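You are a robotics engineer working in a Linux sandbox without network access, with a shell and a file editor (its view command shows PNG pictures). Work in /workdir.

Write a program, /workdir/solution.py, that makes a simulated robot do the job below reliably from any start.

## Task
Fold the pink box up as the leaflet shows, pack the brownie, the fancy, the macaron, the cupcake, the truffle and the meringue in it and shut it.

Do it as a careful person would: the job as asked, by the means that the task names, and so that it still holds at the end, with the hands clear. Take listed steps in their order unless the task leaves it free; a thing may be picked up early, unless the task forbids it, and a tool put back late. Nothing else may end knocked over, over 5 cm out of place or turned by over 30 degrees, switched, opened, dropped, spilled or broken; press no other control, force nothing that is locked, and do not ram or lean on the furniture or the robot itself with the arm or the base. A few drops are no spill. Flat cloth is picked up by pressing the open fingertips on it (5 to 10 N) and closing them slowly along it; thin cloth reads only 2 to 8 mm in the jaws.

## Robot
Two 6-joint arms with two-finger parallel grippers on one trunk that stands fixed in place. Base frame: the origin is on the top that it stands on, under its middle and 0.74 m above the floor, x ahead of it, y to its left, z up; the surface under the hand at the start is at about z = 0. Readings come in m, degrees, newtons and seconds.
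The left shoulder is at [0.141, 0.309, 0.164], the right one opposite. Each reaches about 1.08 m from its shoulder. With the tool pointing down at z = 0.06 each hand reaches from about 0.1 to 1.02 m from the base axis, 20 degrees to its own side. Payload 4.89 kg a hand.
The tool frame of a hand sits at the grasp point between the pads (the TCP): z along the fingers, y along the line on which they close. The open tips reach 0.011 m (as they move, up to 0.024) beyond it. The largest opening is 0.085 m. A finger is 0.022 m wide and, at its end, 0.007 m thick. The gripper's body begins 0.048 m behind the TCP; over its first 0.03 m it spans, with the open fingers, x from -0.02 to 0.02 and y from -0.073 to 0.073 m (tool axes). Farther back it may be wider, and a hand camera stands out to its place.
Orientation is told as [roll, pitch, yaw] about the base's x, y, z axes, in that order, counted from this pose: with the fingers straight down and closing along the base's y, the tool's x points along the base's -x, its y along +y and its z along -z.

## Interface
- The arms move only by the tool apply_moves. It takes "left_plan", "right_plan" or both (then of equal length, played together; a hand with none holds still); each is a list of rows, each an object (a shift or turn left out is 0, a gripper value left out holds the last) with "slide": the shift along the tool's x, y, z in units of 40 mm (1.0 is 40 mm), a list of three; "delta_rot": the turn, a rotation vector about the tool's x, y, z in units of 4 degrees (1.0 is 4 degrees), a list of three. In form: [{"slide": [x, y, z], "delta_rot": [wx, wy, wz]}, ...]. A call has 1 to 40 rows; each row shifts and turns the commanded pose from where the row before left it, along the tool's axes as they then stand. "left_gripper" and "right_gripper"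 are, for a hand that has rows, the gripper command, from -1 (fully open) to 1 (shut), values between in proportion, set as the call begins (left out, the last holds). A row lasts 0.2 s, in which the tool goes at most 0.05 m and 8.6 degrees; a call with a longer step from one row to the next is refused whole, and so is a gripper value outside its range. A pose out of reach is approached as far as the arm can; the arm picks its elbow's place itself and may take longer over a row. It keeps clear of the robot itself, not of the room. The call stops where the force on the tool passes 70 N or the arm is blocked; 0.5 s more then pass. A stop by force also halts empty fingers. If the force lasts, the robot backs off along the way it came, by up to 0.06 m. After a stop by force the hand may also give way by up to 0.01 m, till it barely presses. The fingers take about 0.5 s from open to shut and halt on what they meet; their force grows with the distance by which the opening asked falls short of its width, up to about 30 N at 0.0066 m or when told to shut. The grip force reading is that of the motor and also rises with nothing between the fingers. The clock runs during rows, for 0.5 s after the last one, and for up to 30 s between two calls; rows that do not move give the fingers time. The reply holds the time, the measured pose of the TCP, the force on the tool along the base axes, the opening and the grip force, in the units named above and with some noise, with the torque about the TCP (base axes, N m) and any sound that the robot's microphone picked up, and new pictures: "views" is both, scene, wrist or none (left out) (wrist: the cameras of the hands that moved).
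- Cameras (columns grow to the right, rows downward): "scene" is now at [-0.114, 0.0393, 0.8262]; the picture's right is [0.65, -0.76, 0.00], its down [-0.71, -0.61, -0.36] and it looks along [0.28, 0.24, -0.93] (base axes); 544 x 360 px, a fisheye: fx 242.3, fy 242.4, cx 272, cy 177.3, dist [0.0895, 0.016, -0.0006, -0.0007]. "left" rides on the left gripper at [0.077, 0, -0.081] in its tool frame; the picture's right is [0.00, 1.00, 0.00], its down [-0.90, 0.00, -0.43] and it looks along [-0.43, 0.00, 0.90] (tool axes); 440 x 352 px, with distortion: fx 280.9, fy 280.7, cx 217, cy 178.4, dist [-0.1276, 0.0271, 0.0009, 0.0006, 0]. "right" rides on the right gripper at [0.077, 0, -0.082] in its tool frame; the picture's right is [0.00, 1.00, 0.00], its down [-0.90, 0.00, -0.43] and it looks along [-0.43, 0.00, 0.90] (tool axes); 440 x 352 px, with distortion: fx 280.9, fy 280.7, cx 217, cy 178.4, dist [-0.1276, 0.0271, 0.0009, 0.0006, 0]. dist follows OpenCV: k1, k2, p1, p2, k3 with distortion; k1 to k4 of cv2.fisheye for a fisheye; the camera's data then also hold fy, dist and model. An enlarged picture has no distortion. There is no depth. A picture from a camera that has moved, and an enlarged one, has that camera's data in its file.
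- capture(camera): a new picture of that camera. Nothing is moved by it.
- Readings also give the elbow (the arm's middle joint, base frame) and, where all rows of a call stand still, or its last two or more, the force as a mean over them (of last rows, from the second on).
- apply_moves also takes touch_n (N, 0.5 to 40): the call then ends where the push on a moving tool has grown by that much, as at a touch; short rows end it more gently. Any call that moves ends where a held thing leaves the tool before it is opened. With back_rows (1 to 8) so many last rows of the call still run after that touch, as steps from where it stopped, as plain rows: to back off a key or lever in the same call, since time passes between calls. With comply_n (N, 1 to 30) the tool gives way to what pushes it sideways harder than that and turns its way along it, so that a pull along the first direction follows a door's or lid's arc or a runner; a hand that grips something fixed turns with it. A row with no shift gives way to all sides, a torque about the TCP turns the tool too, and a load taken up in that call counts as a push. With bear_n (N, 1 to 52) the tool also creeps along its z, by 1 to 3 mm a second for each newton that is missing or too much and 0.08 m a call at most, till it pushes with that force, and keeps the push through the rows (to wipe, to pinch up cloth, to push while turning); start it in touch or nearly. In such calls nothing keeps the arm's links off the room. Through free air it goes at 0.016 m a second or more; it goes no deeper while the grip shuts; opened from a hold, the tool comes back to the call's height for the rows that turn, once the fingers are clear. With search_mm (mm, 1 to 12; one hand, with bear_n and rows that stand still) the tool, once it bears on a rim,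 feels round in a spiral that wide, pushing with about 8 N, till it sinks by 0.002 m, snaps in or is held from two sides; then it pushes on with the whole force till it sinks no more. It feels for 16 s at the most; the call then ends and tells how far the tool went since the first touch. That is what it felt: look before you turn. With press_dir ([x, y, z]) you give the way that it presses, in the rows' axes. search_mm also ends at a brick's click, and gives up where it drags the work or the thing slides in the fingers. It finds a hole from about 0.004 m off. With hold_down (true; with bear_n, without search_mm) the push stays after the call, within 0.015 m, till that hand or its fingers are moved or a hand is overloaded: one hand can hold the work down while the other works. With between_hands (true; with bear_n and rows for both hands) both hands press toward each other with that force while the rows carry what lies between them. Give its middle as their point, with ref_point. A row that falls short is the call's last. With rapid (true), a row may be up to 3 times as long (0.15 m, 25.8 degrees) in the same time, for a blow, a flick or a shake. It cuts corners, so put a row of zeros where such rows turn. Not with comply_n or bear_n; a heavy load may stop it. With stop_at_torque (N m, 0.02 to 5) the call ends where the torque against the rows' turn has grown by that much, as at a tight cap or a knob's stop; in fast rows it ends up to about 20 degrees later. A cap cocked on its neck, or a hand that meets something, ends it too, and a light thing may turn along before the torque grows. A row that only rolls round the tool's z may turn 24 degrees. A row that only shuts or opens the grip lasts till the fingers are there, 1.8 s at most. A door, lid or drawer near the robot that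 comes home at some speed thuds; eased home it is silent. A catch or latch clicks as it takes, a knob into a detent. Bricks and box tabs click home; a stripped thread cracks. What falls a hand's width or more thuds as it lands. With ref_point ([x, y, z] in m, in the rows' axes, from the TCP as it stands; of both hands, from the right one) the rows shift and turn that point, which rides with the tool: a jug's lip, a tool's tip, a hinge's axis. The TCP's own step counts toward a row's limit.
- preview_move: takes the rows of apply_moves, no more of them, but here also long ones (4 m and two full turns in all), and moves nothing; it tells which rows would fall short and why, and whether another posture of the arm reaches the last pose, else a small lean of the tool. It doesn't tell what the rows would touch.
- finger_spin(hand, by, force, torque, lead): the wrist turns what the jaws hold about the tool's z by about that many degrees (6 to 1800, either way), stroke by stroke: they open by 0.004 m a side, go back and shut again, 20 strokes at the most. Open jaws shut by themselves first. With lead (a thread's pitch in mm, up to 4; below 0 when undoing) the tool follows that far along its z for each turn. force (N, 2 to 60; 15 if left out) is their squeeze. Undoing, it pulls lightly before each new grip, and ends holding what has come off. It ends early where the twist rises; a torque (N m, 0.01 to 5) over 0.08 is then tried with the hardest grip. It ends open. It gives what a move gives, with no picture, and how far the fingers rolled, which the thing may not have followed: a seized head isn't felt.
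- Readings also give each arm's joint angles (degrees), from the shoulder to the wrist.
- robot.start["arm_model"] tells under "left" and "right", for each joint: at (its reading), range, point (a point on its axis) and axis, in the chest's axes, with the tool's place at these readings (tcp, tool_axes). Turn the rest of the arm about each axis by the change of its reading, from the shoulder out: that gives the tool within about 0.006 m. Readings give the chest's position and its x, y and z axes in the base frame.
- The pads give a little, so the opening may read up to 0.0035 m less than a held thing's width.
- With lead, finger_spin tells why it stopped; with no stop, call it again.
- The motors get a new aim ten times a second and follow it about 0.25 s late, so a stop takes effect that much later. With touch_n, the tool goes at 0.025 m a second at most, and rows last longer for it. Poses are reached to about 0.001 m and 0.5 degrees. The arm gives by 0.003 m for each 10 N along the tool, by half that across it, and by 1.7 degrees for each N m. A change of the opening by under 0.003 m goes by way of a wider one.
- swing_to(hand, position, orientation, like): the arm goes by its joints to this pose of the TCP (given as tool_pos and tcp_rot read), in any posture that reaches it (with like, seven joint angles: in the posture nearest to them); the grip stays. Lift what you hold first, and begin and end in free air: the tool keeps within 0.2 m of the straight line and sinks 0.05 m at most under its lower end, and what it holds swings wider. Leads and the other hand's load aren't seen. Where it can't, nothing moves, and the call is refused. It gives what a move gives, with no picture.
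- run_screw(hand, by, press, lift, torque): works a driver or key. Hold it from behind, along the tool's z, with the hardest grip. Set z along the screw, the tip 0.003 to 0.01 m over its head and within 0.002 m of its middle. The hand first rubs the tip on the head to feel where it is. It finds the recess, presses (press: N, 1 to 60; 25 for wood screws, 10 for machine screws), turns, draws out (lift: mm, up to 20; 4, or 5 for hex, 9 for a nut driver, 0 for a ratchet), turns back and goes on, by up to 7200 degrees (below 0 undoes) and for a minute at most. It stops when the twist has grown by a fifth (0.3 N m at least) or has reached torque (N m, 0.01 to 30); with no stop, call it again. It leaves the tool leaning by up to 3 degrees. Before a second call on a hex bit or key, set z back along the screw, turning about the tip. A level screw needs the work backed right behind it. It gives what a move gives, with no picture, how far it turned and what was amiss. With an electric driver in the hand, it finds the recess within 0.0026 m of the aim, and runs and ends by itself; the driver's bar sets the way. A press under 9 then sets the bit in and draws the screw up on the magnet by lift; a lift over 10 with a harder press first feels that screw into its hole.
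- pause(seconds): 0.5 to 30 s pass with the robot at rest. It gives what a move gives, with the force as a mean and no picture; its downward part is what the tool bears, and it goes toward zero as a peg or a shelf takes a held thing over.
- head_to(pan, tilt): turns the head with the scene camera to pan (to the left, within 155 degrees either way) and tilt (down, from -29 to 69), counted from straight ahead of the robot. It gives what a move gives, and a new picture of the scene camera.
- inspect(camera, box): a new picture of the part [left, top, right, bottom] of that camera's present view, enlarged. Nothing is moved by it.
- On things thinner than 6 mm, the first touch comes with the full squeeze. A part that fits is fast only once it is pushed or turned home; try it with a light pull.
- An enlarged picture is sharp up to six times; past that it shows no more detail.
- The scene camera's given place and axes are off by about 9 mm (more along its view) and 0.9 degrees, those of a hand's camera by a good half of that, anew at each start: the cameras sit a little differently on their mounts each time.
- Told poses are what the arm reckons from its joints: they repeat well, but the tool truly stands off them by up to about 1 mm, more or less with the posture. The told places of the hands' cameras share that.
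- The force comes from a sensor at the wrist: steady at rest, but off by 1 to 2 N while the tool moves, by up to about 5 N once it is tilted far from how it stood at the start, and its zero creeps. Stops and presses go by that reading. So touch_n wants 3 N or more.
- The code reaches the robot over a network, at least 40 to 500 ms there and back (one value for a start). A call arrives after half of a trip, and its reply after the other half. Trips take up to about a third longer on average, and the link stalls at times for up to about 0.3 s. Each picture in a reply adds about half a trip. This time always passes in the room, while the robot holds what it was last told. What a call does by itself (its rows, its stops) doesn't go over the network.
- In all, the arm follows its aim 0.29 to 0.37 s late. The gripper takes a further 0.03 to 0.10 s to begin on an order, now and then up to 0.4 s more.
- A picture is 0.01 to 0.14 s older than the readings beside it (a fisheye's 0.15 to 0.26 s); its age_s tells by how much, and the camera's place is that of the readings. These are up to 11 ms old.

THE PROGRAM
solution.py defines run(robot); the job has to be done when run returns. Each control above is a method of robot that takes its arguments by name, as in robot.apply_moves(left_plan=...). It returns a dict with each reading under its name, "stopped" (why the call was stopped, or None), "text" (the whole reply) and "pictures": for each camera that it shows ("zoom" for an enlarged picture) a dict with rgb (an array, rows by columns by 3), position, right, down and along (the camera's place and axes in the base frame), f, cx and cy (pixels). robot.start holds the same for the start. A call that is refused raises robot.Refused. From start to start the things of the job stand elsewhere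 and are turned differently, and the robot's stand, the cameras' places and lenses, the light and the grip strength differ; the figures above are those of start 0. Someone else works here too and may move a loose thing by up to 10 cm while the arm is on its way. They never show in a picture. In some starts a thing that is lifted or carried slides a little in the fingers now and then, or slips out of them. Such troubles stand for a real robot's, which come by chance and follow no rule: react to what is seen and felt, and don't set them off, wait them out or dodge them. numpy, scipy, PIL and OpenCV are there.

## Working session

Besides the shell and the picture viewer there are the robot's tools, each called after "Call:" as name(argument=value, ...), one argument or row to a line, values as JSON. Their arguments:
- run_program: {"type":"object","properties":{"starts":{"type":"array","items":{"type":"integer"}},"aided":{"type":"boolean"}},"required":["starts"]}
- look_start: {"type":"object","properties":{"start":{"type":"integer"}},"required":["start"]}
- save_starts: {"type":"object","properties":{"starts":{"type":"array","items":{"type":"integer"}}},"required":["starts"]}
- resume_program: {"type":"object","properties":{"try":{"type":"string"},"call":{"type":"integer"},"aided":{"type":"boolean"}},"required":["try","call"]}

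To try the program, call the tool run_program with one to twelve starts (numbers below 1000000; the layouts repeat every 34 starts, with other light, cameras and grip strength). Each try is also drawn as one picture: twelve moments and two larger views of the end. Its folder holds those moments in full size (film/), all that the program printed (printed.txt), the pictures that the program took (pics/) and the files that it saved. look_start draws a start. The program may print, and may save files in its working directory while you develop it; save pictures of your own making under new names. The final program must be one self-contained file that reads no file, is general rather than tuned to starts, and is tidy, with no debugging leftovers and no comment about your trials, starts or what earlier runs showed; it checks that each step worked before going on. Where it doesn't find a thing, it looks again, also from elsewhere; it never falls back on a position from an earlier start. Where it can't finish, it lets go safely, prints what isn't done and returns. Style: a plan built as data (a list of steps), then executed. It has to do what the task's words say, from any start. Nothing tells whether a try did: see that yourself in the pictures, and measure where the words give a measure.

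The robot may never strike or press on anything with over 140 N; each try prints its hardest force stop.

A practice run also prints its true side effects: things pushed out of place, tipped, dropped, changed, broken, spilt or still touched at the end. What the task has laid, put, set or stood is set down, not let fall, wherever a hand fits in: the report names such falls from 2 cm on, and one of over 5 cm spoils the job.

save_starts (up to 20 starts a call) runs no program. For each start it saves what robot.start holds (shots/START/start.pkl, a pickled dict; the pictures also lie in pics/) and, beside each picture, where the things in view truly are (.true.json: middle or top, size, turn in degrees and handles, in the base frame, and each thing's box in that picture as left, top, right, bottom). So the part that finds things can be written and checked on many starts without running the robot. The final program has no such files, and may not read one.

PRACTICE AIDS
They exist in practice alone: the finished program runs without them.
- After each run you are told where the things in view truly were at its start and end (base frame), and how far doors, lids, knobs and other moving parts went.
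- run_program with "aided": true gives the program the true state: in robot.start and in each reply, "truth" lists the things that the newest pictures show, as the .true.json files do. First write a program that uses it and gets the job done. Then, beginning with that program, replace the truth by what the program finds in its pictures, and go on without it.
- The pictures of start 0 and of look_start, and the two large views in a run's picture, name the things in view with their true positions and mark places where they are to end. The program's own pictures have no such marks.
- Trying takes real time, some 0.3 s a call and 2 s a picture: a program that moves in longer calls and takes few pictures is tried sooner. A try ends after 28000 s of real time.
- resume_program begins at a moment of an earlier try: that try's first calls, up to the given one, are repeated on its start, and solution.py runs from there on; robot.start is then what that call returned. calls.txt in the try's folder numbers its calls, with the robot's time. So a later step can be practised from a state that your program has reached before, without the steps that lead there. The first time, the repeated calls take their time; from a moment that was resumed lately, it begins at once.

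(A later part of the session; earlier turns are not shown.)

```bash
cd /workdir && cat src/e_job.py src/f_plan.py
```

```text
# ---------------------------------------------------------------- the skills

HOLD_TURNS = [(yaw, lean, toward) for lean in (0, 15, 30, 45) for toward in (range(0, 360, 30) if lean else [0])
              for yaw in (range(0, 360, 45) if lean < 40 else (toward, toward + 180))]
GRASP_HEIGHT = 2.5  # of the fingertips over what a sweet stands on
FIRM = 1.3  # N: enough to carry a sweet, and far too little to dent it
Grip = namedtuple("Grip", "yaw lean width")


def rest(pose, rows):
    return [(pose, SLOW)] * rows


def spread_out(strokes, count=6):
    """A few poses of the strokes that lie far apart."""
    poses = np.array([pose for stroke in strokes for pose, _ in stroke])
    wrists = poses[:, :3] @ (60, 0, -150, 1)
    picks = [0]
    while len(picks) < count:
        picks.append(norm(wrists[:, None] - wrists[picks]).min(1).argmax())
    return poses[picks]


class Job:
    """The skills that the plan's steps name. Each raises Trouble unless it sees that it has worked."""

    def __init__(self, robot):
        self.robot = robot
        self.arms = Arms(robot)
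        self.eyes = Eyes(robot, self.arms)
        self.attempt = 0
        self.held = None

    # -- moving about the box

    def box(self):
        return on_table(*self.eyes.place)

    def placed(self, stroke):
        return [(self.box() @ pose, pace) for pose, pace in stroke]

    def stroke(self, hand, stroke, width=None):
        return self.arms.move({hand: self.placed(stroke)}, None if width is None else {hand: width})

    def hover(self, goals, widths):
        """Takes hands to poses over the box and parks any other."""
        self.arms.travel({**PARKED, **{h: self.box() @ pose for h, pose in goals.items()}}, widths)
        self.check_place()

    def check_place(self):
        expected = self.eyes.place
        self.eyes.see_box()
        if norm((self.eyes.place - expected) * (1, 1, 3)) > 20:
            raise Trouble("the box has been moved")

    def check_angle(self, name, least):
        self.eyes.see_box(name)
        if self.eyes.angles[name] < least:
            raise Trouble(f"the {name} stands at {self.eyes.angles[name]:.0f} degrees")

    def bring(self, station):
        """Moves the box to where the arms have room for the next fold."""
        flat = self.eyes.angles.get("left side", 0) < 70
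        too_near = max(6 - self.arms.to_furniture(box_edges(station, self.eyes.angles)).min(), 0)
        station = np.subtract(station, (too_near, 0.0, 0.0))
        for _ in range(5):
            if norm((self.eyes.place - station) * (1, 1, 3)) < (14 if flat else 8):
                return
            place = self.eyes.place
            stops = [station, np.append(station[:2], place[2]), np.append(place[:2], station[2])]
            stop = max(stops, key=lambda stop: min(self.room_to_drag([place, stop, station]), 0) // 5)
            (self.slide if flat else self.tow)(stop)
        raise Trouble("the box does not follow the hand")

    def swept(self, stops):
        """The edges of the box all along its way through these places."""
        return np.concatenate([box_edges(place, self.eyes.angles)
                               for a, b in zip(stops, stops[1:]) for place in np.linspace(a, b, 7)])

    def room_to_drag(self, stops):
        edges = self.swept(stops)
        standing = edges[edges[..., 2].max(1) > 10]
        return capsule_gaps(FEET, FEET_RADII, standing, 0).min(initial=self.arms.to_furniture(edges).min())

    def best_drag(self, grips, station):
        """The hand, pose and opening, out of these, with most room on the way to the station."""
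        line = np.array([on_table(*p) for p in np.linspace(self.eyes.place, station, 8)])

        def merit(choice):
            hand, pose, width = choice
            poses = np.concatenate([line @ pose, raised(line[[-1, 0]] @ pose, 65)])
            joints = arm_joints(hand, poses)
            wraps = np.abs(np.diff(joints[:8], axis=0)).max() > 90
            far = np.abs(joints[0] - arm_joints(hand, self.arms.aim[hand])).max()
            return min(self.arms.room_alone(hand, poses, width).min(), 40) - width / 8 - far / 50 - 99 * wraps

        return max(((hand, *grip) for hand in HANDS for grip in grips), key=merit)

    def drag_line(self, pose, station):
        return [(on_table(*p) @ pose, 15) for p in np.linspace(self.eyes.place, station, 5)]

    def slide(self, station):
        """Drags the flat blank by pressing two fingertips on a part that is far out of place."""
        spots = [((128, y), yaw, 26) for y in (106, -107) for yaw in range(0, 360, 45)]
        spots += [((127, 0), yaw, 80) for yaw in (0, 180)]
        if self.eyes.angles.get("left side", 0) > 5:
            spots = [((0, 105), yaw, 80) for yaw in (90, 270)]
        off = [norm(carry(self.box() - on_table(*station), (*spot, 0))) for spot, _, _ in spots]
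        grips = [(tip_pose((*spot, CARD - 3.8), hand_axes(yaw), width), width)
                 for (spot, yaw, width), far in zip(spots, off) if far > 0.6 * max(off)]
        hand, pose, width = self.best_drag(grips, station)
        self.hover({hand: raised(pose, 70)}, {hand: width})
        self.stroke(hand, [(raised(pose, 12), 30), (pose, 6)])
        line = self.drag_line(pose, station)
        self.arms.move({hand: line + [line[-1], (raised(line[-1][0], 70), 25)]})
        self.eyes.place = station
        self.eyes.see_box()

    def tow(self, station):
        """Drags the box by a wall that stands."""
        if "inner wall" in self.eyes.fixed:
            grips = [(wall_grasp(0, 30, yaw), 40) for yaw in (0, 180)]
        else:
            sides = [PANELS[side].crease[0] for side in ("left side", "right side") if self.eyes.angles.get(side, 0) > 70]
            grips = [(tip_pose((x, y, 30), hand_axes(yaw)), 40) for x in sides for y in (0, 40, -40) for yaw in (90, 270)]
        hand, pose, width = self.best_drag(grips, station)
        self.hover({hand: raised(pose, 55)}, {hand: width})
        for height in (30, 0):
            self.stroke(hand, [(raised(pose, height), 14)])
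            self.check_place()
        self.pinch(hand, "wall")
        self.arms.move({hand: self.drag_line(pose, station)})
        self.eyes.place = np.array(station, float)
        self.stroke(hand, rest(pose, 2) + [(raised(pose, 55), 28)], width)
        self.eyes.see_box()

    def hold_choices(self, worker, strokes, spots, shapes):
        """Poses in which the other hand can press on the spots, with the room and the cost of each."""
        arms, helper = self.arms, OTHER[worker]
        turns = [hand_axes(*t) for t in HOLD_TURNS]
        holds = np.array([tip_pose((*spot, CARD + tip_extent(axes, UP)), axes) for spot in spots for axes in turns])
        edges = np.concatenate([box_edges(self.eyes.place, {**self.eyes.angles, **s}) for s in shapes])
        edges = edges[edges[..., 2].max(1) > 10]
        joints = arm_joints(helper, self.box() @ holds)
        room, body = arms.room(helper, joints, 0)
        room = np.minimum(room, 2.5 * capsule_gaps(body[:, 8:], RADII[8:], edges, 0).min((1, 2)))
        holds, joints, body, room = (a[room > 0] for a in (holds, joints, body, room))
        if not len(holds):
            raise Trouble("no room to hold the box")

        def gap_to_worker(body, poses):
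            working = arm_shape(worker, arm_joints(worker, self.box() @ poses), 0)[1]
            return capsule_gaps(body[:, None, :14], RADII[:14], working[:, :14], RADII[:14]).min((1, 2, 3))

        room = np.minimum(room, gap_to_worker(body, spread_out(strokes)))
        for height in (30, 65):
            gaps, body = arms.room(helper, arm_joints(helper, raised(self.box() @ holds, height)), 0)
            ends = np.array([strokes[0][0][0], strokes[-1][-1][0]])
            room = np.minimum.reduce([room, gaps, gap_to_worker(body, ends)])
        far = np.abs(joints - arm_joints(helper, arms.aim[helper])).max(1)
        return holds, room, 9 * (1 + holds[:, 2, 2]) + far / 50

    def hold_for(self, worker, strokes, spots, shapes, width=0):
        """Takes the worker to the start of its strokes and presses the box down with the other hand."""
        helper = OTHER[worker]
        holds, room, cost = self.hold_choices(worker, strokes, spots, shapes)
        for enough in (30, 40, 50, 60):
            best = (np.minimum(room, enough + 10 * self.attempt) - cost).argmax()
            hold = holds[best]
            cost = cost + 99 * (norm(holds[:, :3, 2] - hold[:3, 2]) < 0.01)
            self.hover({worker: strokes[0][0][0], helper: raised(hold, 65)}, {worker: width, helper: 0})
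            down = [(raised(hold, 8), 30), (raised(hold, -9), 9)]
            work = strokes[0][:1] * 2 + sum(strokes, [])
            if self.arms.allowed({helper: self.placed(down), worker: self.placed(work)}):
                self.stroke(helper, down)
                if self.arms.force(helper)[2] < 8:
                    raise Trouble("the hand does not bear on the box")
                return
        raise Trouble("no room for both hands")

    def lift_off(self, hand, height=74):
        self.arms.move({hand: [(raised(self.arms.aim[hand], height), 38)]})

    # -- folding

    def survey(self):
        if not self.attempt:
            self.arms.move({h: [(raised(p, max(370 - p[2, 3], 0)), FAST)] for h, p in self.arms.aim.items()})
        self.arms.travel(ASIDE, {"left": 0, "right": 0})
        self.eyes.survey(pan=-8 * self.attempt)

    def calibrate(self):
        """Looks at the flat blank from all round, to learn how the cameras really sit."""
        spots = np.array([(x, y) for x in range(-30, 151, 30) for y in range(-130, 141, 30)])
        rounds = (0, 150, (90, 110)), (90, 75, (120, -130)), (180, 130, (120, -100)), (270, 75, (90, 140))
        views = []
        for hand in HANDS:
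            for yaw, height, aim in rounds[::1 if hand == "right" else -1]:
                poses = self.box() @ np.array([tip_pose((*spot, height), hand_axes(yaw)) for spot in spots])
                room = self.arms.room_alone(hand, poses, 0)
                best = (np.minimum(room, 50) - norm(spots - aim) / 8).argmax()
                if room[best] > 20:
                    self.arms.travel({**PARKED, hand: poses[best]}, {hand: 0})
                    views.append(self.eyes.view(hand))
        if sum(view.camera == "left" for view in views) < 2:
            raise Trouble("no room to look at the blank")
        self.arms.travel(ASIDE)
        self.eyes.calibrate(views)

    def stands(self, name, least):
        """Whether a second look has shown that a fold did work after all."""
        return self.attempt and self.eyes.angles.get(name, 0) >= least

    def fold_panel(self, name, station, hand, style, along, bend, spots, least):
        if self.stands(name, least):
            return
        self.bring(station)
        strokes = style(name, along, min(bend + 3 * self.attempt, 172))
        self.hold_for(hand, strokes, spots, [{name: 45}, {name: 90}])
        self.eyes.worked.add(name)
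        self.stroke(hand, strokes[0])
        self.stroke(hand, strokes[1])
        if bend > 90 + SPRING_BACK:
            self.robot.pause(seconds=CREEP_TIME - 0.5)
        self.stroke(hand, strokes[2])
        self.lift_off(OTHER[hand])
        self.check_angle(name, least)

    def fold_ear(self, name, station, hand, yaw, spots):
        """Pinches an ear from above and twists it in."""
        if self.stands(name, 85):
            return
        self.bring(station)
        self.eyes.see_box(name)
        angle = self.eyes.angles[name]
        strokes = ear_strokes(name, yaw, angle + 22 * (angle < 0), 92 + SPRING_BACK + 2 * self.attempt)
        self.hold_for(hand, strokes, spots, [{}, {name: 45}, {name: 90}, {name: 150}], 64 if angle < 30 else 36)
        self.stroke(hand, strokes[0])
        self.check_place()
        self.eyes.worked.add(name)
        self.pinch(hand, name)
        self.stroke(hand, strokes[1])
        self.robot.pause(seconds=CREEP_TIME - 0.5)
        self.stroke(hand, strokes[2])
        self.stroke(hand, strokes[3], 22)
        self.lift_off(OTHER[hand])
        self.check_angle(name, 85)

    def pinch(self, hand, name):
        self.arms.move({hand: rest(self.arms.aim[hand], 1)}, {hand: 0})
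        if not 0.7 < self.arms.opening(hand) < 10:
            raise Trouble(f"the {name} is not between the fingers")

    def fold_front(self, station, spots):
        """Raises the front wall, rolls the inner wall over the ears and presses its tabs home."""
        self.bring(station)
        lift, roll = front_strokes(), roll_strokes(46 if self.eyes.angles.get("wall top", 0) > 30 else 76)
        self.hold_for("left", lift + roll[:1], spots, [{"front wall": 90, "wall top": 22, "inner wall": 32}])
        self.eyes.worked.add("front wall")
        self.stroke("left", lift[0])
        self.stroke("left", lift[1] + lift[2])
        self.check_angle("front wall", 30)
        self.stroke("left", roll[0], ROLL_WIDTHS[0])
        self.lift_off("right", 25)
        self.arms.edges = box_edges(self.eyes.place, {**self.eyes.angles, "front wall": 90, "inner wall": 50})
        self.arms.travel({"right": PARKED["right"]})
        self.eyes.angles.update({"wall top": 50, "inner wall": 40})
        self.stroke("left", roll[1], ROLL_WIDTHS[1])
        self.press_tabs()
        self.eyes.fix({name: 90 for name in ("front wall", "wall top", "inner wall", "left side", "right side",
                                             "left front ear", "right front ear")})
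        self.eyes.see_box()

    def seat_tabs(self):
        """Shuts the jaws on the double wall by steps, so that the tabs drop into their slots on the way."""
        low = wall_grasp(0, 11)
        for width, lean in ((12, 0), (9, 0), (6, 0), (3, 0), (0, 0), (0, 6), (0, 10)):
            self.stroke("left", [(wall_grasp(0, 11, lean=lean), 5)] * 2 + rest(low, 2), width)
            if self.arms.opening("left") < 9.3:
                self.stroke("left", rest(low, 4), max(width + 3.2, 10))
                return self.arms.grip("left") < 0.45
        return False

    def press_tabs(self):
        """Seats the tabs, then presses on the wall's top till both have clicked."""
        told, above, high = "", wall_grasp(0, 75), wall_grasp(0, 21)
        for _ in range(4):
            if not self.seat_tabs():
                # Tabs that hang over the floor are drawn down by the grip.
                self.stroke("left", [(high, 5)], 8)
                self.stroke("left", rest(high, 4) + [(wall_grasp(0, 9), 2)], 0)
                continue
            self.stroke("left", [(wall_grasp(0, 66), 20)])
            for z in (51, 49.5, 48):
                if told.count("click") < 2:
                    told += self.stroke("left", [(wall_grasp(0, z), 3)], 0)
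            self.stroke("left", [(above, 20)])
            if told.count("click") >= 2:
                return
            self.stroke("left", rest(above, 2) + [(wall_grasp(0, 11), 16)], ROLL_WIDTHS[0])
        raise Trouble("the tabs did not click home")

    def shut_lid(self, station):
        """Swings the lid over and tucks its flap in, whose spring then keeps it shut."""
        shut, ready = {"left": 0, "right": 0}, at_front(110, 110, 18)
        if self.eyes.angles.get("back wall", 0) < 20:
            self.bring(station)
            swing = lid_stroke()
            self.hover({"left": at_front(70, 100, 22), "right": swing[0][0]}, shut)
            self.stroke("left", [(at_front(70, 64, 22), 20), (at_front(70, 53.5, 22), 5)])
            self.eyes.worked.add("lid")
            self.stroke("right", swing)
            self.stroke("left", [(at_front(70, 64, 22), 6), (ready, 20)])
        else:
            self.hover({"left": frame((0, 25, 0)) @ ready, "right": at_back(90, 150)}, shut)
            self.stroke("right", [(at_back(90, 110), 20)] + over_hinge(90, 41))
            self.stroke("left", [(ready, 12)])
        for hand, stroke, width in tuck_strokes():
            self.stroke(hand, stroke, width)
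        self.robot.pause(seconds=CREEP_TIME)
        self.stroke("left", [(at_front(45, 62, 0), 4), (at_front(70, 130), 35)])
        self.stroke("right", [(at_back(20, 46), 7), (at_back(10, 130), 30)])
        self.eyes.angles.update({"back wall": 88, "lid": 92, "lid flap": 86})
        self.check_shut()

    def check_shut(self):
        self.check_angle("lid", 86)

    # -- the sweets

    def grasp_pose(self, grip, spot, yaw, floor=0):
        axes = hand_axes(yaw, grip.lean, yaw)
        depth = (15 - GRASP_HEIGHT - tip_extent(axes, UP)) / cos(grip.lean)
        return tip_pose(np.array([spot[0], spot[1], floor + 15]) + axes[:, 2] * depth, axes, grip.width)

    def room_to_reach(self, poses, width):
        both = self.arms.room_alone("left", np.concatenate([poses, raised(poses, 70)]), width)
        return both.reshape(2, -1).min(0)

    def way_to(self, poses):
        return np.abs(arm_joints("left", poses) - arm_joints("left", self.arms.aim["left"])).max(1)

    def best_grip(self, name):
        if name not in self.eyes.sweets:
            self.search(name)
        sweet, (*spot, yaw) = SWEETS[name], self.eyes.sweets[name]
        others = np.array([[(*p[:2], 0), (*p[:2], 12)] for n, p in self.eyes.sweets.items() if n != name])
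        grips = [Grip(yaw + a, lean, sweet.length if a % 180 else sweet.width)
                 for a in range(0, 360, 90 if sweet.cornered else 15)
                 for lean in (0, 12, -12, 20, -20, 30, -30, 40, -40, 50)]
        poses = np.array([self.grasp_pose(g, spot, g.yaw) for g in grips])
        hand = arm_shape("left", arm_joints("left", poses), 60)[1][:, 8:]
        beside = np.minimum(capsule_gaps(hand, RADII[8:], others.reshape(-1, 2, 3), 28).min((1, 2), initial=99),
                            capsule_gaps(hand, RADII[8:], self.arms.edges, 0).min((1, 2)))
        room = np.minimum(self.room_to_reach(poses, 60), 25 + 2 * beside)
        cost = [abs(g.lean) / 4 + (g.width - sweet.width) / 3 + 5 * (abs(g.lean) > 20) for g in grips]
        return grips[np.argmax(np.minimum(room, 32 + 8 * self.attempt) - cost - self.way_to(poses) / 90)]

    def squeeze(self, widths):
        """Shuts the left hand to one width after another, each from a little wider, till its grip is firm."""
        for width in widths:
            for slack, rows in ((4.5, 1), (0, 4)):
                self.arms.move({"left": rest(self.arms.aim["left"], rows)}, {"left": width + slack})
            if self.arms.grip("left") > FIRM:
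                return
        raise Trouble("there is nothing between the fingers")

    def approach(self, name):
        """Brings the open fingers down round a sweet, and starts over if it is moved meanwhile."""
        arms = self.arms
        for _ in range(5):
            grip = self.best_grip(name)
            spot = first = self.eyes.sweets[name]
            arms.travel({**PARKED, "left": raised(self.grasp_pose(grip, spot, grip.yaw), 70)}, {"left": grip.width + 18})
            for slack, height, pace in ((25, SWEETS[name].height + 4, 14), (9, 0, 2), (9, None, None)):
                found = self.eyes.see_sweet(name)
                if found is None or norm(found[:2] - spot[:2]) > slack:
                    break
                if height is None:
                    return grip, arms.aim["left"], spot
                spot = found
                pose = raised(self.grasp_pose(grip, spot, grip.yaw + (spot[2] - first[2] + 45) % 90 - 45), height)
                across = raised(pose, arms.aim["left"][2, 3] - pose[2, 3])
                arms.move({"left": [(across, 14), (pose, pace), (pose, pace)]}, **({} if height else {"touch_n": 3.5}))
            self.lift_off("left", max(95 - arms.aim["left"][2, 3], 1))
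        raise Trouble(f"the {name} does not stay where it was seen")

    def pick(self, name):
        """Takes a sweet off the table, with a grip too light to dent it."""
        arms, squeeze = self.arms, SWEETS[name].squeeze
        grip, pose, found = self.approach(name)
        in_hand = np.linalg.inv(pose) @ on_table(*found)
        widths = iter(np.arange(grip.width - squeeze, 18, -squeeze / 4))
        for _ in range(4):
            self.squeeze(widths)
            arms.move({"left": [(raised(pose, 15), 6)]})
            if arms.grip("left") > FIRM / 2.5 and self.eyes.holds(name, in_hand):
                self.held = name, pose, in_hand
                del self.eyes.sweets[name]
                arms.move({"left": [(raised(pose, 58), 25)]})
                return grip
            arms.move({"left": [(raised(pose, 5), 5)]})
            arms.move({"left": rest(raised(pose, 5), 2) + [(pose, 5)]}, {"left": grip.width + 8})
        raise Trouble(f"the {name} does not come up with the fingers")

    def put(self, pose):
        """Sets the held sweet down and lets go of it."""
        arms, (name, _, in_hand) = self.arms, self.held
        if not self.eyes.holds(name, in_hand):
            raise Trouble(f"the {name} has slipped out of the fingers")
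        low = raised(pose, max(self.eyes.slip - 2, 0))
        arms.move({"left": [(raised(pose, 50), 25), (raised(low, 12), 20), (low, 5)]})
        self.held = None
        arms.move({"left": rest(low, 3) + [(raised(pose, 30), 15), (raised(pose, 75), 25)]},
                  {"left": arms.opening("left") + SWEETS[name].squeeze + 4})
        down = pose @ in_hand
        self.eyes.sweets[name] = np.array([*down[:2, 3], atan2(down[1, 0], down[0, 0])])
        if self.eyes.see_sweet(name) is None:
            raise Trouble(f"the {name} is not where it was set down")

    def set_aside(self, name, zone):
        """Moves a sweet to the nearest free spot outside the zone where the hand can stand upright."""
        grip = self.pick(name)
        spots = np.array([(x, y) for x in range(120, 420, 20) for y in range(40, 320, 20)])
        others = np.array([p[:2] for p in self.eyes.sweets.values()]).reshape(-1, 2)
        poses = np.array([self.grasp_pose(grip, spot, grip.yaw, 0.5) for spot in spots])
        upright = np.array([tip_pose((*spot, GRASP_HEIGHT), hand_axes(-45)) for spot in spots])
        room = np.minimum.reduce([norm(spots[:, None] - others).min(1, initial=999) - 60,
                                  norm(spots[:, None] - zone).min(1) - 50,
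                                  self.room_to_reach(poses, 60), self.room_to_reach(upright, 60)])
        pose = poses[(np.minimum(room, 40) - norm(spots - self.held[1][:2, 3]) / 50).argmax()]
        self.arms.travel({"left": raised(pose, 58)})
        self.put(pose)

    def ground(self, stops):
        """Points of the table that the box passes over on its way through these places."""
        edges = self.swept(stops)
        return np.linspace(edges[:, 0, :2], edges[:, 1, :2], 6).reshape(-1, 2)

    def make_room(self, stations):
        """Clears the ground that the box and the fingers round it will cover."""
        zone = self.ground([self.eyes.place, *stations])
        for name in SWEETS:
            if name in self.eyes.sweets and norm(zone - self.eyes.sweets[name][:2]).min() < 58:
                self.set_aside(name, zone)

    def search(self, name):
        """Looks for a sweet from above the table, then from closer by with a hand's camera."""
        self.arms.travel(ASIDE)
        self.eyes.find_sweets(self.eyes.view("scene", SWEET_GROUND))
        for spot in ((330, 400), (330, 200), (330, 40), (150, 120), (170, -100)):
            if name not in self.eyes.sweets:
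                self.arms.travel({"left": frame((*spot, 330), hand_axes(-60))})
                self.eyes.find_sweets(self.eyes.view("left"))
        if name not in self.eyes.sweets:
            raise Trouble(f"the {name} is nowhere to be seen")

    def pack(self, name, station, column, row):
        self.bring(station)
        if abs(self.best_grip(name).lean) > 20:
            self.set_aside(name, self.ground([self.eyes.place] * 2))
        grip = self.pick(name)
        spot = (column * (68 - grip.width / 2), row)
        poses = np.array([self.grasp_pose(grip, spot, yaw + 90 * column, CARD + 0.5) for yaw in (0, 180)])
        outward = dot(poses[:, :2, 2], np.sign(spot)) < -0.3
        room = self.room_to_reach(self.box() @ poses, grip.width)
        pose = poses[(np.minimum(room, 32) - 15 * outward - self.way_to(self.box() @ poses) / 90).argmax()]
        self.hover({"left": raised(pose, 75)}, None)
        self.put(self.box() @ pose)
        if norm(self.eyes.sweets[name][:2] - carry(self.box(), (*spot, 0))[:2]) > 15:
            raise Trouble(f"the {name} is not in its place")

    # -- when something has gone wrong

    def let_go(self):
        """Sets down what is held, opens the fingers and lifts the hands clear."""
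        arms = self.arms
        if self.held and self.eyes.holds(self.held[0], self.held[2]):
            self.lift_off("left", max(100 - arms.aim["left"][2, 3], 1))
            arms.travel({"left": raised(self.held[1], 58)})
            self.put(self.held[1])
        self.held = None
        for hand in sorted(HANDS, key=lambda h: -arms.aim[h][2, 3]):
            if arms.aim[hand][2, 3] < 95:
                gap = arms.opening(hand)
                arms.move({hand: rest(arms.aim[hand], 1)}, {hand: 60 if 0.7 < gap < 25 else gap + 4})
                self.lift_off(hand, 105 - arms.aim[hand][2, 3])

    def recover(self):
        self.let_go()
        self.arms.travel(ASIDE)
        if self.arms.wall is not None:
            self.eyes.see_surroundings()
            self.eyes.find_box()

    def withdraw(self):
        self.arms.travel(PARKED)
        self.check_shut()


# ---------------------------------------------------------------- the plan

Step = namedtuple("Step", "goal skill settings")
ATTEMPTS = 4


def spots(xs, ys):
    return [(x, y) for x in xs for y in ys]


def build_plan():
    """Stations are places (x, y, yaw) of the box, between the robot's feet, where a fold has room."""
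    first, second, third, fourth, fifth = (80, -195, 0), (97, -184, 7), (55, -195, 18), (52, -185, -64), (108, -182, -35)
    packing = (135, -190, -90)

    def panel(name, station, hand, style, along, bend, least, xs, ys):
        return Step(f"fold the {name}", Job.fold_panel, dict(
            name=name, station=station, hand=hand, style=style, along=along, bend=bend, least=least, spots=spots(xs, ys)))

    def ear(name, station, hand, yaw, xs, ys):
        return Step(f"fold the {name}", Job.fold_ear, dict(name=name, station=station, hand=hand, yaw=yaw, spots=spots(xs, ys)))

    def sweet(name, column, row):
        return Step(f"pack the {name}", Job.pack, dict(name=name, station=packing, column=column, row=row))

    return [
        Step("find the things", Job.survey, {}),
        Step("measure the blank", Job.calibrate, {}),
        Step("make room for folding", Job.make_room, dict(stations=[first, second, third, fourth, fifth])),
        panel("left side", first, "left", fold_strokes, 0, 168, 84, (-70, -50), (0,)),
        panel("right side", second, "right", fold_strokes, 20, 168, 84, (60, 40), (10,)),
        ear("right front ear", third, "right", 90, (30, 70), (-105, -140)),
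        ear("left back ear", third, "left", 270, (-80, -55), (105, 125)),
        ear("left front ear", fourth, "left", 270, (0, 35), (-105, -45)),
        ear("right back ear", fourth, "right", 90, (-70, 0), (160,)),
        Step("raise and lock the front wall", Job.fold_front, dict(station=fifth, spots=spots((-20, 0, 20), (-55,)))),
        panel("left lid wing", (108, -197, -116), "right", hook_strokes, -26, 160, 85, (-20, 0, 20), (-160,)),
        panel("right lid wing", (106, -150, -62), "right", hook_strokes, -26, 161, 85, (20, 60), (-160, -190)),
        panel("lid flap", (146, -198, -98), "right", hook_strokes, 0, 103, 38, (0, 20, 40), (-165, -185)),
        sweet("brownie", -1, -38),
        sweet("fancy", 1, -38),
        sweet("macaron", -1, 32),
        sweet("cupcake", 1, 32),
        sweet("truffle", 0, -45),
        sweet("meringue", 0, 22),
        Step("shut the lid", Job.shut_lid, dict(station=(106, -195, -90))),
        Step("take the hands away", Job.withdraw, {}),
    ]


def carry_out(job, step):
    """Tries a step, with a fresh look after each failure. Tells whether it has worked."""
    for job.attempt in range(ATTEMPTS):
        try:
            if job.attempt:
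                job.recover()
            step.skill(job, **step.settings)
            return True
        except (Trouble, job.robot.Refused) as trouble:
            print(f"Could not {step.goal}: {trouble}.")
    return False


def run(robot):
    job, plan = Job(robot), build_plan()
    while plan and carry_out(job, plan[0]):
        plan.pop(0)
    if not plan:
        return print("The box is folded, packed and shut.")
    try:
        job.let_go()
    except (Trouble, robot.Refused) as trouble:
        print(f"Could not lift the hands clear: {trouble}.")
    print("Not done:", "; ".join(step.goal for step in plan))
```

```bash
cd /workdir && cat src/b_motion.py && cat e10.py && cat log.py
```

```text
# ---------------------------------------------------------------- moving the arms

FAST, SLOW = 48, 12  # mm in a row of 0.2 s
ROW_TURN = 8.4
ELBOW_ROOM = 950  # how far to either side the arms may swing
LEAFLET_SIZE = np.array([193, 420, 270])
LEAFLET_SLOPE = 33
PARKED = {"left": frame((380, 330, 330), hand_axes(-45)), "right": frame((-250, -260, 300), hand_axes(110))}
ASIDE = {**PARKED, "left": frame((230, 760, 380), hand_axes(20))}


class Arms:
    """Moves the hands, and keeps them clear of the robot and of what is known to stand around."""

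    def __init__(self, robot):
        self.robot = robot
        self.reply = robot.start
        self.aim = {h: self.pose(h) for h in HANDS}
        self.width = {h: self.opening(h) for h in HANDS}
        self.leaflet = None  # x, y and yaw of the middle of its front foot
        self.wall = None  # the same, for the wall behind the table
        self.edges = np.zeros((0, 2, 3))
        self.random = np.random.default_rng(0)

    def pose(self, hand):
        axes = Rotation.from_euler("xyz", self.reply[hand + "_tcp_rot"], degrees=True).as_matrix()
        return frame(np.multiply(self.reply[hand + "_tool_pos"], 1000), axes @ FINGERS_DOWN)

    def opening(self, hand):
        return 1000 * self.reply[hand + "_opening"]

    def grip(self, hand):
        return self.reply[hand + "_grasp_force"]

    def force(self, hand):
        return np.array(self.reply[hand + "_wrist_force"])

    def body(self):
        """The capsules of the whole robot as it stands, and their radii."""
        shapes = [arm_shape(h, arm_joints(h, self.pose(h)), self.opening(h))[1][0] for h in HANDS]
        return np.concatenate(shapes + [MAST, FEET]), np.concatenate([RADII + 2, RADII + 2, MAST_RADII, FEET_RADII])

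    def in_rows(self, paths):
        """Cuts lists of (pose, pace), run together, into the poses between rows. A repeat is a rest."""
        poses = {h: [self.aim[h]] for h in paths}
        for i in range(max(map(len, paths.values()))):
            steps, count = {}, 1
            for h, path in paths.items():
                goal, pace = path[min(i, len(path) - 1)]
                at = poses[h][-1]
                shift = goal[:3, 3] - at[:3, 3]
                twist = Rotation.from_matrix(at[:3, :3].T @ goal[:3, :3]).as_rotvec(degrees=True)
                steps[h] = at, shift, twist
                count = max(count, int(np.ceil(max(norm(shift) / pace, norm(twist) / ROW_TURN) - 1e-6)))
            for h, (at, shift, twist) in steps.items():
                poses[h] += [frame(at[:3, 3] + shift * t, at[:3, :3] @ turn(twist, t))
                             for t in np.arange(1, count + 1) / count]
        return {h: np.array(p) for h, p in poses.items()}

    @staticmethod
    def plans(poses):
        return {h + "_plan": [{"slide": (step[:3, 3] / 40).tolist(),
                               "delta_rot": (Rotation.from_matrix(step[:3, :3]).as_rotvec(degrees=True) / 4).tolist()}
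                              for step in np.linalg.inv(p[:-1]) @ p[1:]] for h, p in poses.items()}

    def allowed(self, paths):
        """Whether the controller would run these paths to their end."""
        poses = self.in_rows(paths)
        picks = np.unique(np.linspace(0, max(map(len, poses.values())) - 1, 41).round().astype(int))
        return "short" not in self.robot.preview_move(**self.plans({h: p[picks] for h, p in poses.items()}))["text"]

    def move(self, paths, widths=None, patience=4, **options):
        """Runs the paths, and returns all that the robot told on the way.

        The robot also stops where a light grip loses its force. The move then goes on: the
        cameras tell afterward whether the thing is still held.
        """
        poses = self.in_rows(paths)
        self.width.update(widths or {})
        grips = {h + "_gripper": float(np.clip(1 - 2 * w / WIDEST, -1, 1)) for h, w in (widths or {}).items()}
        told = ""
        for first in range(0, max(map(len, poses.values())) - 1, 40):
            part = {h: poses[h][first:first + 41] for h in paths}
            self.reply = self.robot.apply_moves(**self.plans(part), **grips, **options)
            told += self.reply["text"]
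            cut = self.reply["stopped"] or "out of reach" * ("out of reach" in self.reply["text"])
            self.aim.update({h: self.pose(h) if cut else part[h][-1] for h in paths})
            slack = re.search(r"(?:row (\d+).*)?left the tool", cut)
            if slack and patience:
                remaining = {h: [(p, FAST) for p in poses[h][first + int(slack[1] or 1):]] for h in paths}
                return told + self.move(remaining, widths, patience - 1, **options)
            if cut:
                raise Trouble(f"a move was cut short: {cut}")
        return told

    def to_furniture(self, points):
        """How far points stand off the wall and the leaflet. Until these are seen, only the air close by is free."""
        if self.wall is None:
            return np.minimum(580 - points[..., 0], np.maximum(points[..., 2] - LEAFLET_SIZE[2], 240 - points[..., 0]))
        x, y, z = np.moveaxis(carry(np.linalg.inv(on_table(*self.leaflet)), points), -1, 0)
        depth, length, height = LEAFLET_SIZE
        leaflet = np.maximum.reduce([z * sin(LEAFLET_SLOPE) - x * cos(LEAFLET_SLOPE), x - depth,
                                     np.abs(y) - length / 2, z - height])
        wall = -carry(np.linalg.inv(on_table(*self.wall)), points)[..., 0]
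        sides = np.minimum(ELBOW_ROOM, 620 + 1.5 * points[..., 2]) - np.abs(points[..., 1])
        return np.minimum.reduce([leaflet, wall, sides])

    def gaps(self, hand, joints, width):
        """Free space of one arm to the furniture and to the robot for rows of joint angles, and its capsules."""
        capsules = arm_shape(hand, joints, width)[1]
        furniture = self.to_furniture(capsules[:, 3:]) - RADII[3:, None]
        return furniture.min((1, 2)), body_clearance(joints, capsules), capsules

    def room(self, hand, joints, width):
        furniture, body, capsules = self.gaps(hand, joints, width)
        return np.minimum(furniture, body), capsules

    def clearances(self, joints, widths):
        """Free space for rows of twelve joint angles: five columns for hard things, four for table and box."""
        hard, low, shapes = [], [], []
        for h, part in zip(HANDS, np.split(np.atleast_2d(joints), 2, 1)):
            *gaps, capsules = self.gaps(h, part, widths[h])
            shapes.append(capsules)
            hard += gaps
            low += [(capsules[:, 5:, :, 2] - RADII[5:, None]).min((1, 2)) - 50,
                    capsule_gaps(capsules[:, 5:], RADII[5:], self.edges, 0).min((1, 2), initial=99)]
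        return np.stack(hard + [capsule_gaps(shapes[0], RADII, shapes[1], RADII).min((1, 2))] + low, 1)

    def joints(self, poses):
        return np.concatenate([arm_joints(h, poses.get(h, self.aim[h])) for h in HANDS])

    def room_alone(self, hand, poses, width, parked=PARKED):
        """Free space of one arm at each of these poses, with the other one out of the way."""
        gaps, capsules = self.room(hand, arm_joints(hand, poses), width)
        other = arm_shape(OTHER[hand], arm_joints(OTHER[hand], parked[OTHER[hand]]), 0)[1]
        return np.minimum(gaps, capsule_gaps(capsules, RADII, other, RADII).min((1, 2)) + 10)

    def route(self, start, goal, widths, moving, margin):
        """Joint angles that lead from start to goal through free space: two random trees that meet."""
        ends = np.array([start, goal])
        tight = self.clearances(ends, widths) - 3
        growth = (margin - 28) / 60 * np.repeat(["left" in moving, "right" in moving, 1, 0], (2, 2, 1, 4))

        def reach(a, b):
            line = np.linspace(a, b, int(np.abs(b - a).max() / 2.5) + 2)
            away = np.abs(line[:, None] - ends).max(-1, keepdims=True)
            need = np.minimum((tight + growth * away).min(1), margin)
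            blocked = (self.clearances(line, widths) < need).any(1)
            return line[max(blocked.argmax() - 2, 0)] if blocked.any() else b

        if reach(start, goal) is goal:
            return [start, goal]
        spread = np.tile([20, 14, 18, 25, 18, 45], 2) * np.repeat([h in moving for h in HANDS], 6)
        trees = [[[start]], [[goal]]]
        for attempt in range(1500):
            target = start + (goal - start) * np.repeat(self.random.random(2), 6)
            target = target + spread * self.random.normal(size=12) * self.random.uniform(0.1, min(0.3 + attempt / 50, 1.5))
            if attempt % 3 == 2 and attempt > 30:
                open_air = frame(self.random.uniform((150, -200, 120), (380, 330, 330)), FINGERS_DOWN)
                hand = self.random.choice(list(moving))
                target[6 * HANDS.index(hand):][:5] = arm_joints(hand, open_air)[:5]
            for tree in trees[::1 if attempt % 2 else -1]:
                branch = min(tree, key=lambda b: norm(b[-1] - target))
                target = reach(branch[-1], target)
                tree.append(branch + [target])
            if trees[0][-1][-1] is trees[1][-1][-1]:
                break
        else:
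            raise Trouble("no free way for the arms")
        way = trees[0][-1] + trees[1][-1][-2::-1]
        for share in (1, 0.5, 1, 0.5, 0.25, 1, 0.15):
            for i in range(len(way) - 2, 0, -1):
                point = way[i] + share * ((way[i - 1] + way[i + 1]) / 2 - way[i])
                if reach(way[i - 1], point) is point and reach(way[i + 1], point) is point:
                    way[i:i + 1] = [] if share == 1 else [point]
        return way

    def travel(self, goals, widths=None):
        """Takes hands through the air to poses."""
        for h in goals:
            if norm(self.pose(h)[:3, 3] - self.aim[h][:3, 3]) > 2.5 and norm(self.force(h)) < 6:
                self.aim[h] = self.pose(h)
        planned = {**self.width, **(widths or {})}
        start, goal = self.joints({}), self.joints(goals)
        if self.clearances(goal, planned)[0, :5].min() < -10:
            raise Trouble("no room for the hand")
        for margin in (28, 36, 44, 30, 52, 60):
            way = self.route(start, goal, planned, goals, margin)
            line = np.concatenate([np.linspace(a, b, int(np.abs(b - a).max() * 4) + 2) for a, b in zip(way, way[1:])])
            poses = {h: arm_shape(h, part, 0)[0] for h, part in zip(HANDS, np.split(line, 2, 1)) if h in goals}
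            cost = 0
            for p in poses.values():
                steps = np.linalg.inv(p[:-1]) @ p[1:]
                twist = np.degrees(Rotation.from_matrix(steps[:, :3, :3]).magnitude())
                cost = np.maximum(cost, np.maximum(norm(steps[:, :3, 3]) / FAST, twist / ROW_TURN))
            cost = np.append(0, np.cumsum(cost))
            picks = [0]
            while cost[-1] - cost[picks[-1]] > 1:
                picks.append(np.searchsorted(cost, cost[picks[-1]] + 1) - 1)
            paths = {h: [(p, FAST) for p in [*poses[h][picks[1:]], goals[h]]] for h in goals}
            if self.allowed(paths):
                return self.move(paths, widths)
        raise Trouble("the controller allows no way for the arms")



def run(robot):
    R=Spy(robot,True); job=Job(R); A=job.arms; E=job.eyes; job.survey(); R.show=lambda r,k:None; F=open('grips.txt','w')
    for name in SWEETS:
        if name not in R.T: continue
        for _ in range(2):
            t=R.T[name]; E.sweets[name]=np.array([t['centre'][0]*1000,t['centre'][1]*1000,t['yaw']]); g=job.best_grip(name); pose=job.grasp_pose(g,E.sweets[name],g.yaw)
            A.travel({**PARKED,'left':raised(pose,70)},{'left':g.width+18}); A.move({'left':[(raised(pose,40),10)]*3}); R.capture(camera='left')
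            if R.T[name]['centre']==t['centre']: break
        A.move({'left':[(pose,10)]}); out=[]
        def close(w,slack):
            told=A.move({'left':rest(pose,2)},{'left':w+slack})+A.move({'left':rest(pose,4)},{'left':w},patience=1)
            out.append(f"{w:.1f}:{A.opening('left'):.1f}/{A.grip('left'):.1f}"+'!'*('left the tool' in told)); return A.grip('left')
        w=g.width+.8; A.move({'left':rest(pose,2)},{'left':w+8})
        while close(w,3.2)<1.8 and w>g.width-5: w-=.5
        A.reply=R.pause(seconds=3); out.append(f"|P {A.opening('left'):.1f}/{A.grip('left'):.1f}")
        A.move({'left':[(raised(pose,15),6)]}); out.append(f"|L {A.opening('left'):.1f}/{A.grip('left'):.1f} |R"); A.move({'left':[(pose,6)]})
        for s in (3.2,3.2,3.2,4.5,4.5,4.5,12,12): close(w,s)
        print(name,g.lean,*[o if i<len(out)-8 else o[5:] for i,o in enumerate(out)],file=F,flush=True)
        A.move({'left':rest(pose,2)+[(raised(pose,70),20)]},{'left':g.width+18})

# ---- dev: real eyes, with their errors printed and their pictures saved
import pickle,time
ab=lambda k:''.join(w[0] for w in k.split())
_Picture,_Eyes,SHOTS=Picture,Eyes,[]
class Picture(_Picture):
    def __init__(s,cam,shot,*a):
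        super().__init__(cam,shot,*a); A=JOB[0].arms
        SHOTS.append({**shot,'rgb':cv2.imencode('.png',shot['rgb'])[1],'cam':cam,'poses':{h:A.pose(h) for h in HANDS},'widths':{h:A.opening(h) for h in HANDS}})
class Eyes(_Eyes):
    n=0
    def record(s,tag,**k):
        R=s.robot; s.n+=1; pickle.dump(dict(tag=tag,pics=SHOTS[:],truth=dict(R.T),place=R.place() if R.T else s.place,angles=R.angles(),est=(s.place,s.angles,s.sweets),mounts=s.mounts,tables=s.tables,fixed=s.fixed,worked=s.worked,furn=(s.arms.leaflet,s.arms.wall),t=s.arms.reply['time_s'],**k),open(f'look{s.n:03d}.pkl','wb')); SHOTS.clear()
    def err(s,n):
        t=s.robot.T.get(n)
        if n not in s.sweets or not t: return np.full(3,np.nan) if t or n not in s.sweets else np.zeros(3)
        e=s.sweets[n]-(t['centre'][0]*1000,t['centre'][1]*1000,t['yaw']); per={'brownie':180,'fancy':90}.get(n); e[2]=(e[2]+per/2)%per-per/2 if per else 0; return e
    def berr(s): return s.place-s.robot.place() if s.robot.T else np.zeros(3)
    def see_surroundings(s):
        try: super().see_surroundings()
        finally: s.record('survey'); print(f' #{s.n} around',s.berr(),' '.join(f'{norm(s.err(n)[:2]):.0f}' for n in SWEETS))
    def see_box(s,*names):
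        g=s.place,dict(s.angles)
        try: super().see_box(*names)
        finally:
            s.record('box',name=names,guess=g); e=s.berr(); A=s.robot.angles()
            if any(A and abs(s.angles[n]-A.get(n,0))>4 and A.get(n) or n in s.worked and s.angles[n]<{'front wall':38,'lid flap':44}.get(n,89) for n in names) or norm(e*(1,1,2))>4 or s.quality[0]<.7: print(f' #{s.n} {s.arms.reply["time_s"]:.0f}s',e if A else s.place,f'q{s.quality[0]:.2f}',*[f"{ab(n)}{s.angles[n]:.0f}"+(f"/{A.get(n,0):.0f}" if A else '') for n in names])
    def see_sweet(s,n):
        g=s.sweets[n]; r=super().see_sweet(n); s.record('sweet',name=n,guess=g)
        if not norm(s.err(n)*(1,1,.5))<3.6 or s.quality[0]<.65: print(f' #{s.n} {n} z{s.arms.aim["left"][2,3]:.0f}',s.err(n),f'q{s.quality[0]:.2f}')
        return r
    def holds(s,n,in_hand):
        r=super().holds(n,in_hand); s.record('held',name=n,in_hand=in_hand); t=s.robot.T.get(n); z=t['foot_top_z'][0]*1000 if t else 99
        if not r or z<6 or s.quality[0]<.6 or s.quality[1]>6 or not .7<s.arms.grip('left')<3.5: print(f' #{s.n} holds {n} {r} q{s.quality[0]:.2f} slip{s.quality[1]} z{z:.0f} o{s.arms.opening("left"):.1f} g{s.arms.reply["left_grasp_force"]}')
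        return r
_run,_co,JOB=run,carry_out,[None]
def carry_out(job,step):
    JOB[0]=job; job.robot.quiet=not step.goal.startswith(LOUD); return _co(job,step)
def run(robot): _run(Spy(robot,True))
LOUD=('none',)
```

```bash
cd /workdir && ls | head -50; ls -d */ | head; for d in $(ls -d */065_* */059_* 2>/dev/null); do echo $d; cat $d/grips.txt; done
```

```text
__pycache__
aid.py
arm.py
cam.py
dev.py
dry.sh
e1.py
e10.py
e11.py
e2.py
e3.py
e4.py
e5.py
e6.py
e7.py
e8.py
e9.py
ed.py
exp_common.py
kin.py
lib0.py
load.py
log.py
looks.py
mk.sh
mont.py
opt.py
pics
pr.sh
res.py
runs
search.py
shots
solution.py
src
start0
sur.py
tmp
__pycache__/
pics/
runs/
shots/
src/
start0/
tmp/
runs/059_start1
runs/059_start13
runs/059_start3
runs/059_start8
runs/065_start46
brownie 0 34.8:35.1/0.0 34.3:33.9/0.0 33.8:33.9/0.0 33.3:33.6/1.1 32.8:32.7/1.2 32.3:32.4/0.1! 31.8:31.5/0.1 31.3:32.1/0.7 30.8:29.7/1.9 |P 29.7/2.2 |L 29.7/1.1 |R 30.9/0.6 30.9/1.0! 30.9/0.8 30.9/0.5 30.9/0.1 30.9/0.1 30.9/0.1 30.9/0.0
fancy -20 40.8:40.8/0.0 40.3:40.8/0.1 39.8:39.9/1.0 39.3:39.6/1.3 38.8:39.6/1.2 38.3:38.7/3.6 |P 38.7/2.9 |L 38.7/2.8 |R 38.4/5.6 39.3/2.8 38.4/5.3 39.3/2.9 38.4/5.7 39.3/3.3 38.4/6.4 39.3/2.9
macaron 0 41.8:41.7/0.0 41.3:41.7/0.2 40.8:41.1/0.1 40.3:40.5/1.0 39.8:40.5/0.5 39.3:40.5/3.2 |P 40.5/2.6 |L 40.5/2.6 |R 40.5/3.8 40.5/3.8 40.5/2.0 40.5/3.1 40.5/4.0 39.9/3.7 39.3/0.1! 39.3/0.1
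cupcake 0 40.8:41.1/0.1 40.3:40.5/0.1 39.8:40.5/0.0 39.3:39.6/0.0 38.8:39.3/0.1 38.3:38.4/0.0 37.8:38.4/0.1 37.3:37.5/0.3 36.8:36.9/0.8 36.3:37.2/0.8! 35.8:34.8/1.3 35.3:35.1/0.8 34.8:34.8/0.4! |P 34.8/0.2 |L 34.8/0.7 |R 35.7/0.7 34.8/0.6 35.7/0.3 33.3/0.9 35.7/0.2 35.7/0.6 34.8/0.5 34.8/0.5
truffle 0 31.8:31.5/0.0 31.3:31.5/0.0 30.8:31.2/0.1 30.3:30.3/1.0 29.8:30.3/0.4 29.3:30.3/1.5 28.8:30.0/3.1 |P 30.0/2.7 |L 30.0/2.7 |R 30.0/3.2 29.7/5.7 30.0/3.3 28.8/0.0! 28.8/0.1 28.8/0.1 28.8/0.0 28.8/0.1
meringue 0 40.8:40.8/0.0 40.3:40.8/0.1 39.8:40.5/0.0 39.3:39.9/0.6 38.8:39.6/2.0 |P 39.6/1.9 |L 39.6/2.1 |R 39.6/1.7 39.6/2.0 39.6/3.2 39.6/1.0 39.6/2.2 39.6/1.3 39.6/2.1 39.6/1.6
runs/065_start52
brownie 12 34.8:35.2/0.1 34.3:34.4/0.1 33.8:34.4/0.1 33.3:33.6/0.7 32.8:32.9/1.4 32.3:32.9/0.8 31.8:31.9/1.7 31.3:31.2/1.8 |P 31.2/1.8 |L 31.2/1.6 |R 31.2/0.0! 31.2/0.1 31.2/0.1 31.2/0.1 31.2/0.0 31.2/0.0 31.2/0.0 31.2/0.1
fancy 0 40.8:41.2/0.1 40.3:40.5/0.0 39.8:40.5/0.1 39.3:39.5/1.0 38.8:39.1/2.5 |P 39.1/2.2 |L 39.1/2.5 |R 39.1/3.1 39.1/2.2 39.1/2.0 39.5/1.0 39.1/1.8 39.5/1.4 39.5/0.9 39.1/2.4
macaron 0 41.8:42.0/0.0 41.3:41.6/1.9 |P 41.6/2.1 |L 41.6/1.9 |R 42.0/0.3 42.0/0.4 42.0/0.3 42.0/0.4 41.6/1.8 42.0/0.8 42.0/0.4 42.0/0.6
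cupcake 0 40.8:40.9/0.1 40.3:40.9/0.1 39.8:40.1/0.0 39.3:40.1/0.0 38.8:38.8/0.4 38.3:39.1/0.6 37.8:36.9/1.7 37.3:36.9/1.6 36.8:37.2/1.1 36.3:37.2/0.7! 35.8:35.2/2.8 |P 35.2/2.9 |L 35.2/2.3 |R 36.9/0.4! 35.2/1.8 36.5/0.6! 35.2/1.9 35.9/1.0 35.9/1.0 36.5/0.9 35.2/1.5
truffle 0 31.8:31.5/0.1 31.3:31.5/0.0 30.8:30.8/0.0 30.3:30.8/0.0 29.8:30.4/0.9 29.3:30.0/2.2 |P 30.0/1.9 |L 30.0/1.4 |R 30.4/0.9 30.4/0.6 30.4/1.3 30.4/1.0 30.0/2.2 30.4/1.2 30.0/1.8 30.4/1.2
meringue 0 40.8:40.9/0.0 40.3:40.9/0.1 39.8:39.5/0.1 39.3:39.5/0.2 38.8:38.8/0.1 38.3:38.8/0.0 37.8:38.4/1.6 37.3:38.0/2.5 |P 38.0/2.2 |L 38.0/2.3 |R 38.0/3.4 37.2/0.0! 37.2/0.1 37.2/0.1 37.2/0.0 37.2/0.0 37.2/0.0 37.2/0.0
runs/065_start56
brownie 0 34.8:34.4/0.0 34.3:34.4/0.0 33.8:34.0/0.5 33.3:34.0/0.3 32.8:33.5/1.4 32.3:33.2/0.2! 31.8:32.4/0.9! 31.3:32.0/1.0! 30.8:33.2/0.1! 30.3:31.2/0.9! 29.8:30.4/1.2! 29.3:30.0/1.1! 28.8:29.1/1.0! |P 29.1/0.8 |L 29.1/0.9 |R 28.8/1.7 29.1/1.4! 29.6/1.7! 28.8/1.6 29.6/1.2 28.8/2.0 29.6/1.0 29.1/1.3!
fancy 0 40.8:41.3/0.0 40.3:40.0/0.1 39.8:40.0/0.2 39.3:40.0/0.9 38.8:39.6/1.1 38.3:39.6/1.6 37.8:38.8/3.0 |P 38.8/3.5 |L 38.8/3.3 |R 39.2/2.8! 38.8/3.6 39.2/2.4 39.2/2.3 39.2/2.0 39.2/2.5 39.2/2.8 39.2/2.7!
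macaron 0 41.8:42.0/0.0 41.3:40.8/0.1 40.8:40.8/0.0 40.3:40.4/0.7 39.8:40.4/2.0 |P 40.4/1.9 |L 40.4/1.2 |R 40.4/0.1 40.4/1.2 40.4/0.2 40.4/1.5 40.4/0.4 40.4/2.1 40.4/0.1 40.4/1.9
cupcake 0 40.8:41.3/0.1 40.3:40.4/0.1 39.8:39.6/0.3 39.3:39.6/0.1 38.8:38.8/0.3 38.3:38.8/0.3 37.8:38.4/0.1 37.3:37.6/1.0! 36.8:36.9/1.3 36.3:37.2/1.3! 35.8:36.4/1.4! 35.3:36.4/1.7! 34.8:36.4/3.1! |P 36.0/1.0 |L 36.0/1.6 |R 36.0/1.3! 36.4/2.8! 36.4/1.2! 35.6/1.8 36.0/1.6! 36.0/1.1! 36.0/1.8! 35.2/1.9
truffle 0 31.8:32.0/0.0 31.3:32.0/0.0 30.8:30.8/0.1 30.3:30.8/0.1 29.8:29.6/0.1 29.3:29.6/0.1 28.8:29.1/1.2 28.3:29.1/2.2 |P 29.1/1.7 |L 29.1/1.7 |R 29.1/1.5 29.1/2.4 29.1/1.0! 29.1/1.4 29.1/1.9 29.1/1.7 29.1/1.9 29.1/1.2!
meringue 0 40.8:41.3/0.0 40.3:40.0/0.0 39.8:40.0/0.1 39.3:38.8/0.1 38.8:38.8/0.2 38.3:38.8/0.0 37.8:38.4/1.3 37.3:38.4/1.9 |P 38.4/1.4 |L 38.4/2.2 |R 38.4/1.8 38.4/1.5 38.4/1.9 38.4/1.8 38.4/1.8 38.4/2.0 38.4/1.9 38.4/2.0cat: runs/059_start1/grips.txt: No such file or directory
cat: runs/059_start13/grips.txt: No such file or directory
cat: runs/059_start3/grips.txt: No such file or directory
cat: runs/059_start8/grips.txt: No such file or directory
```

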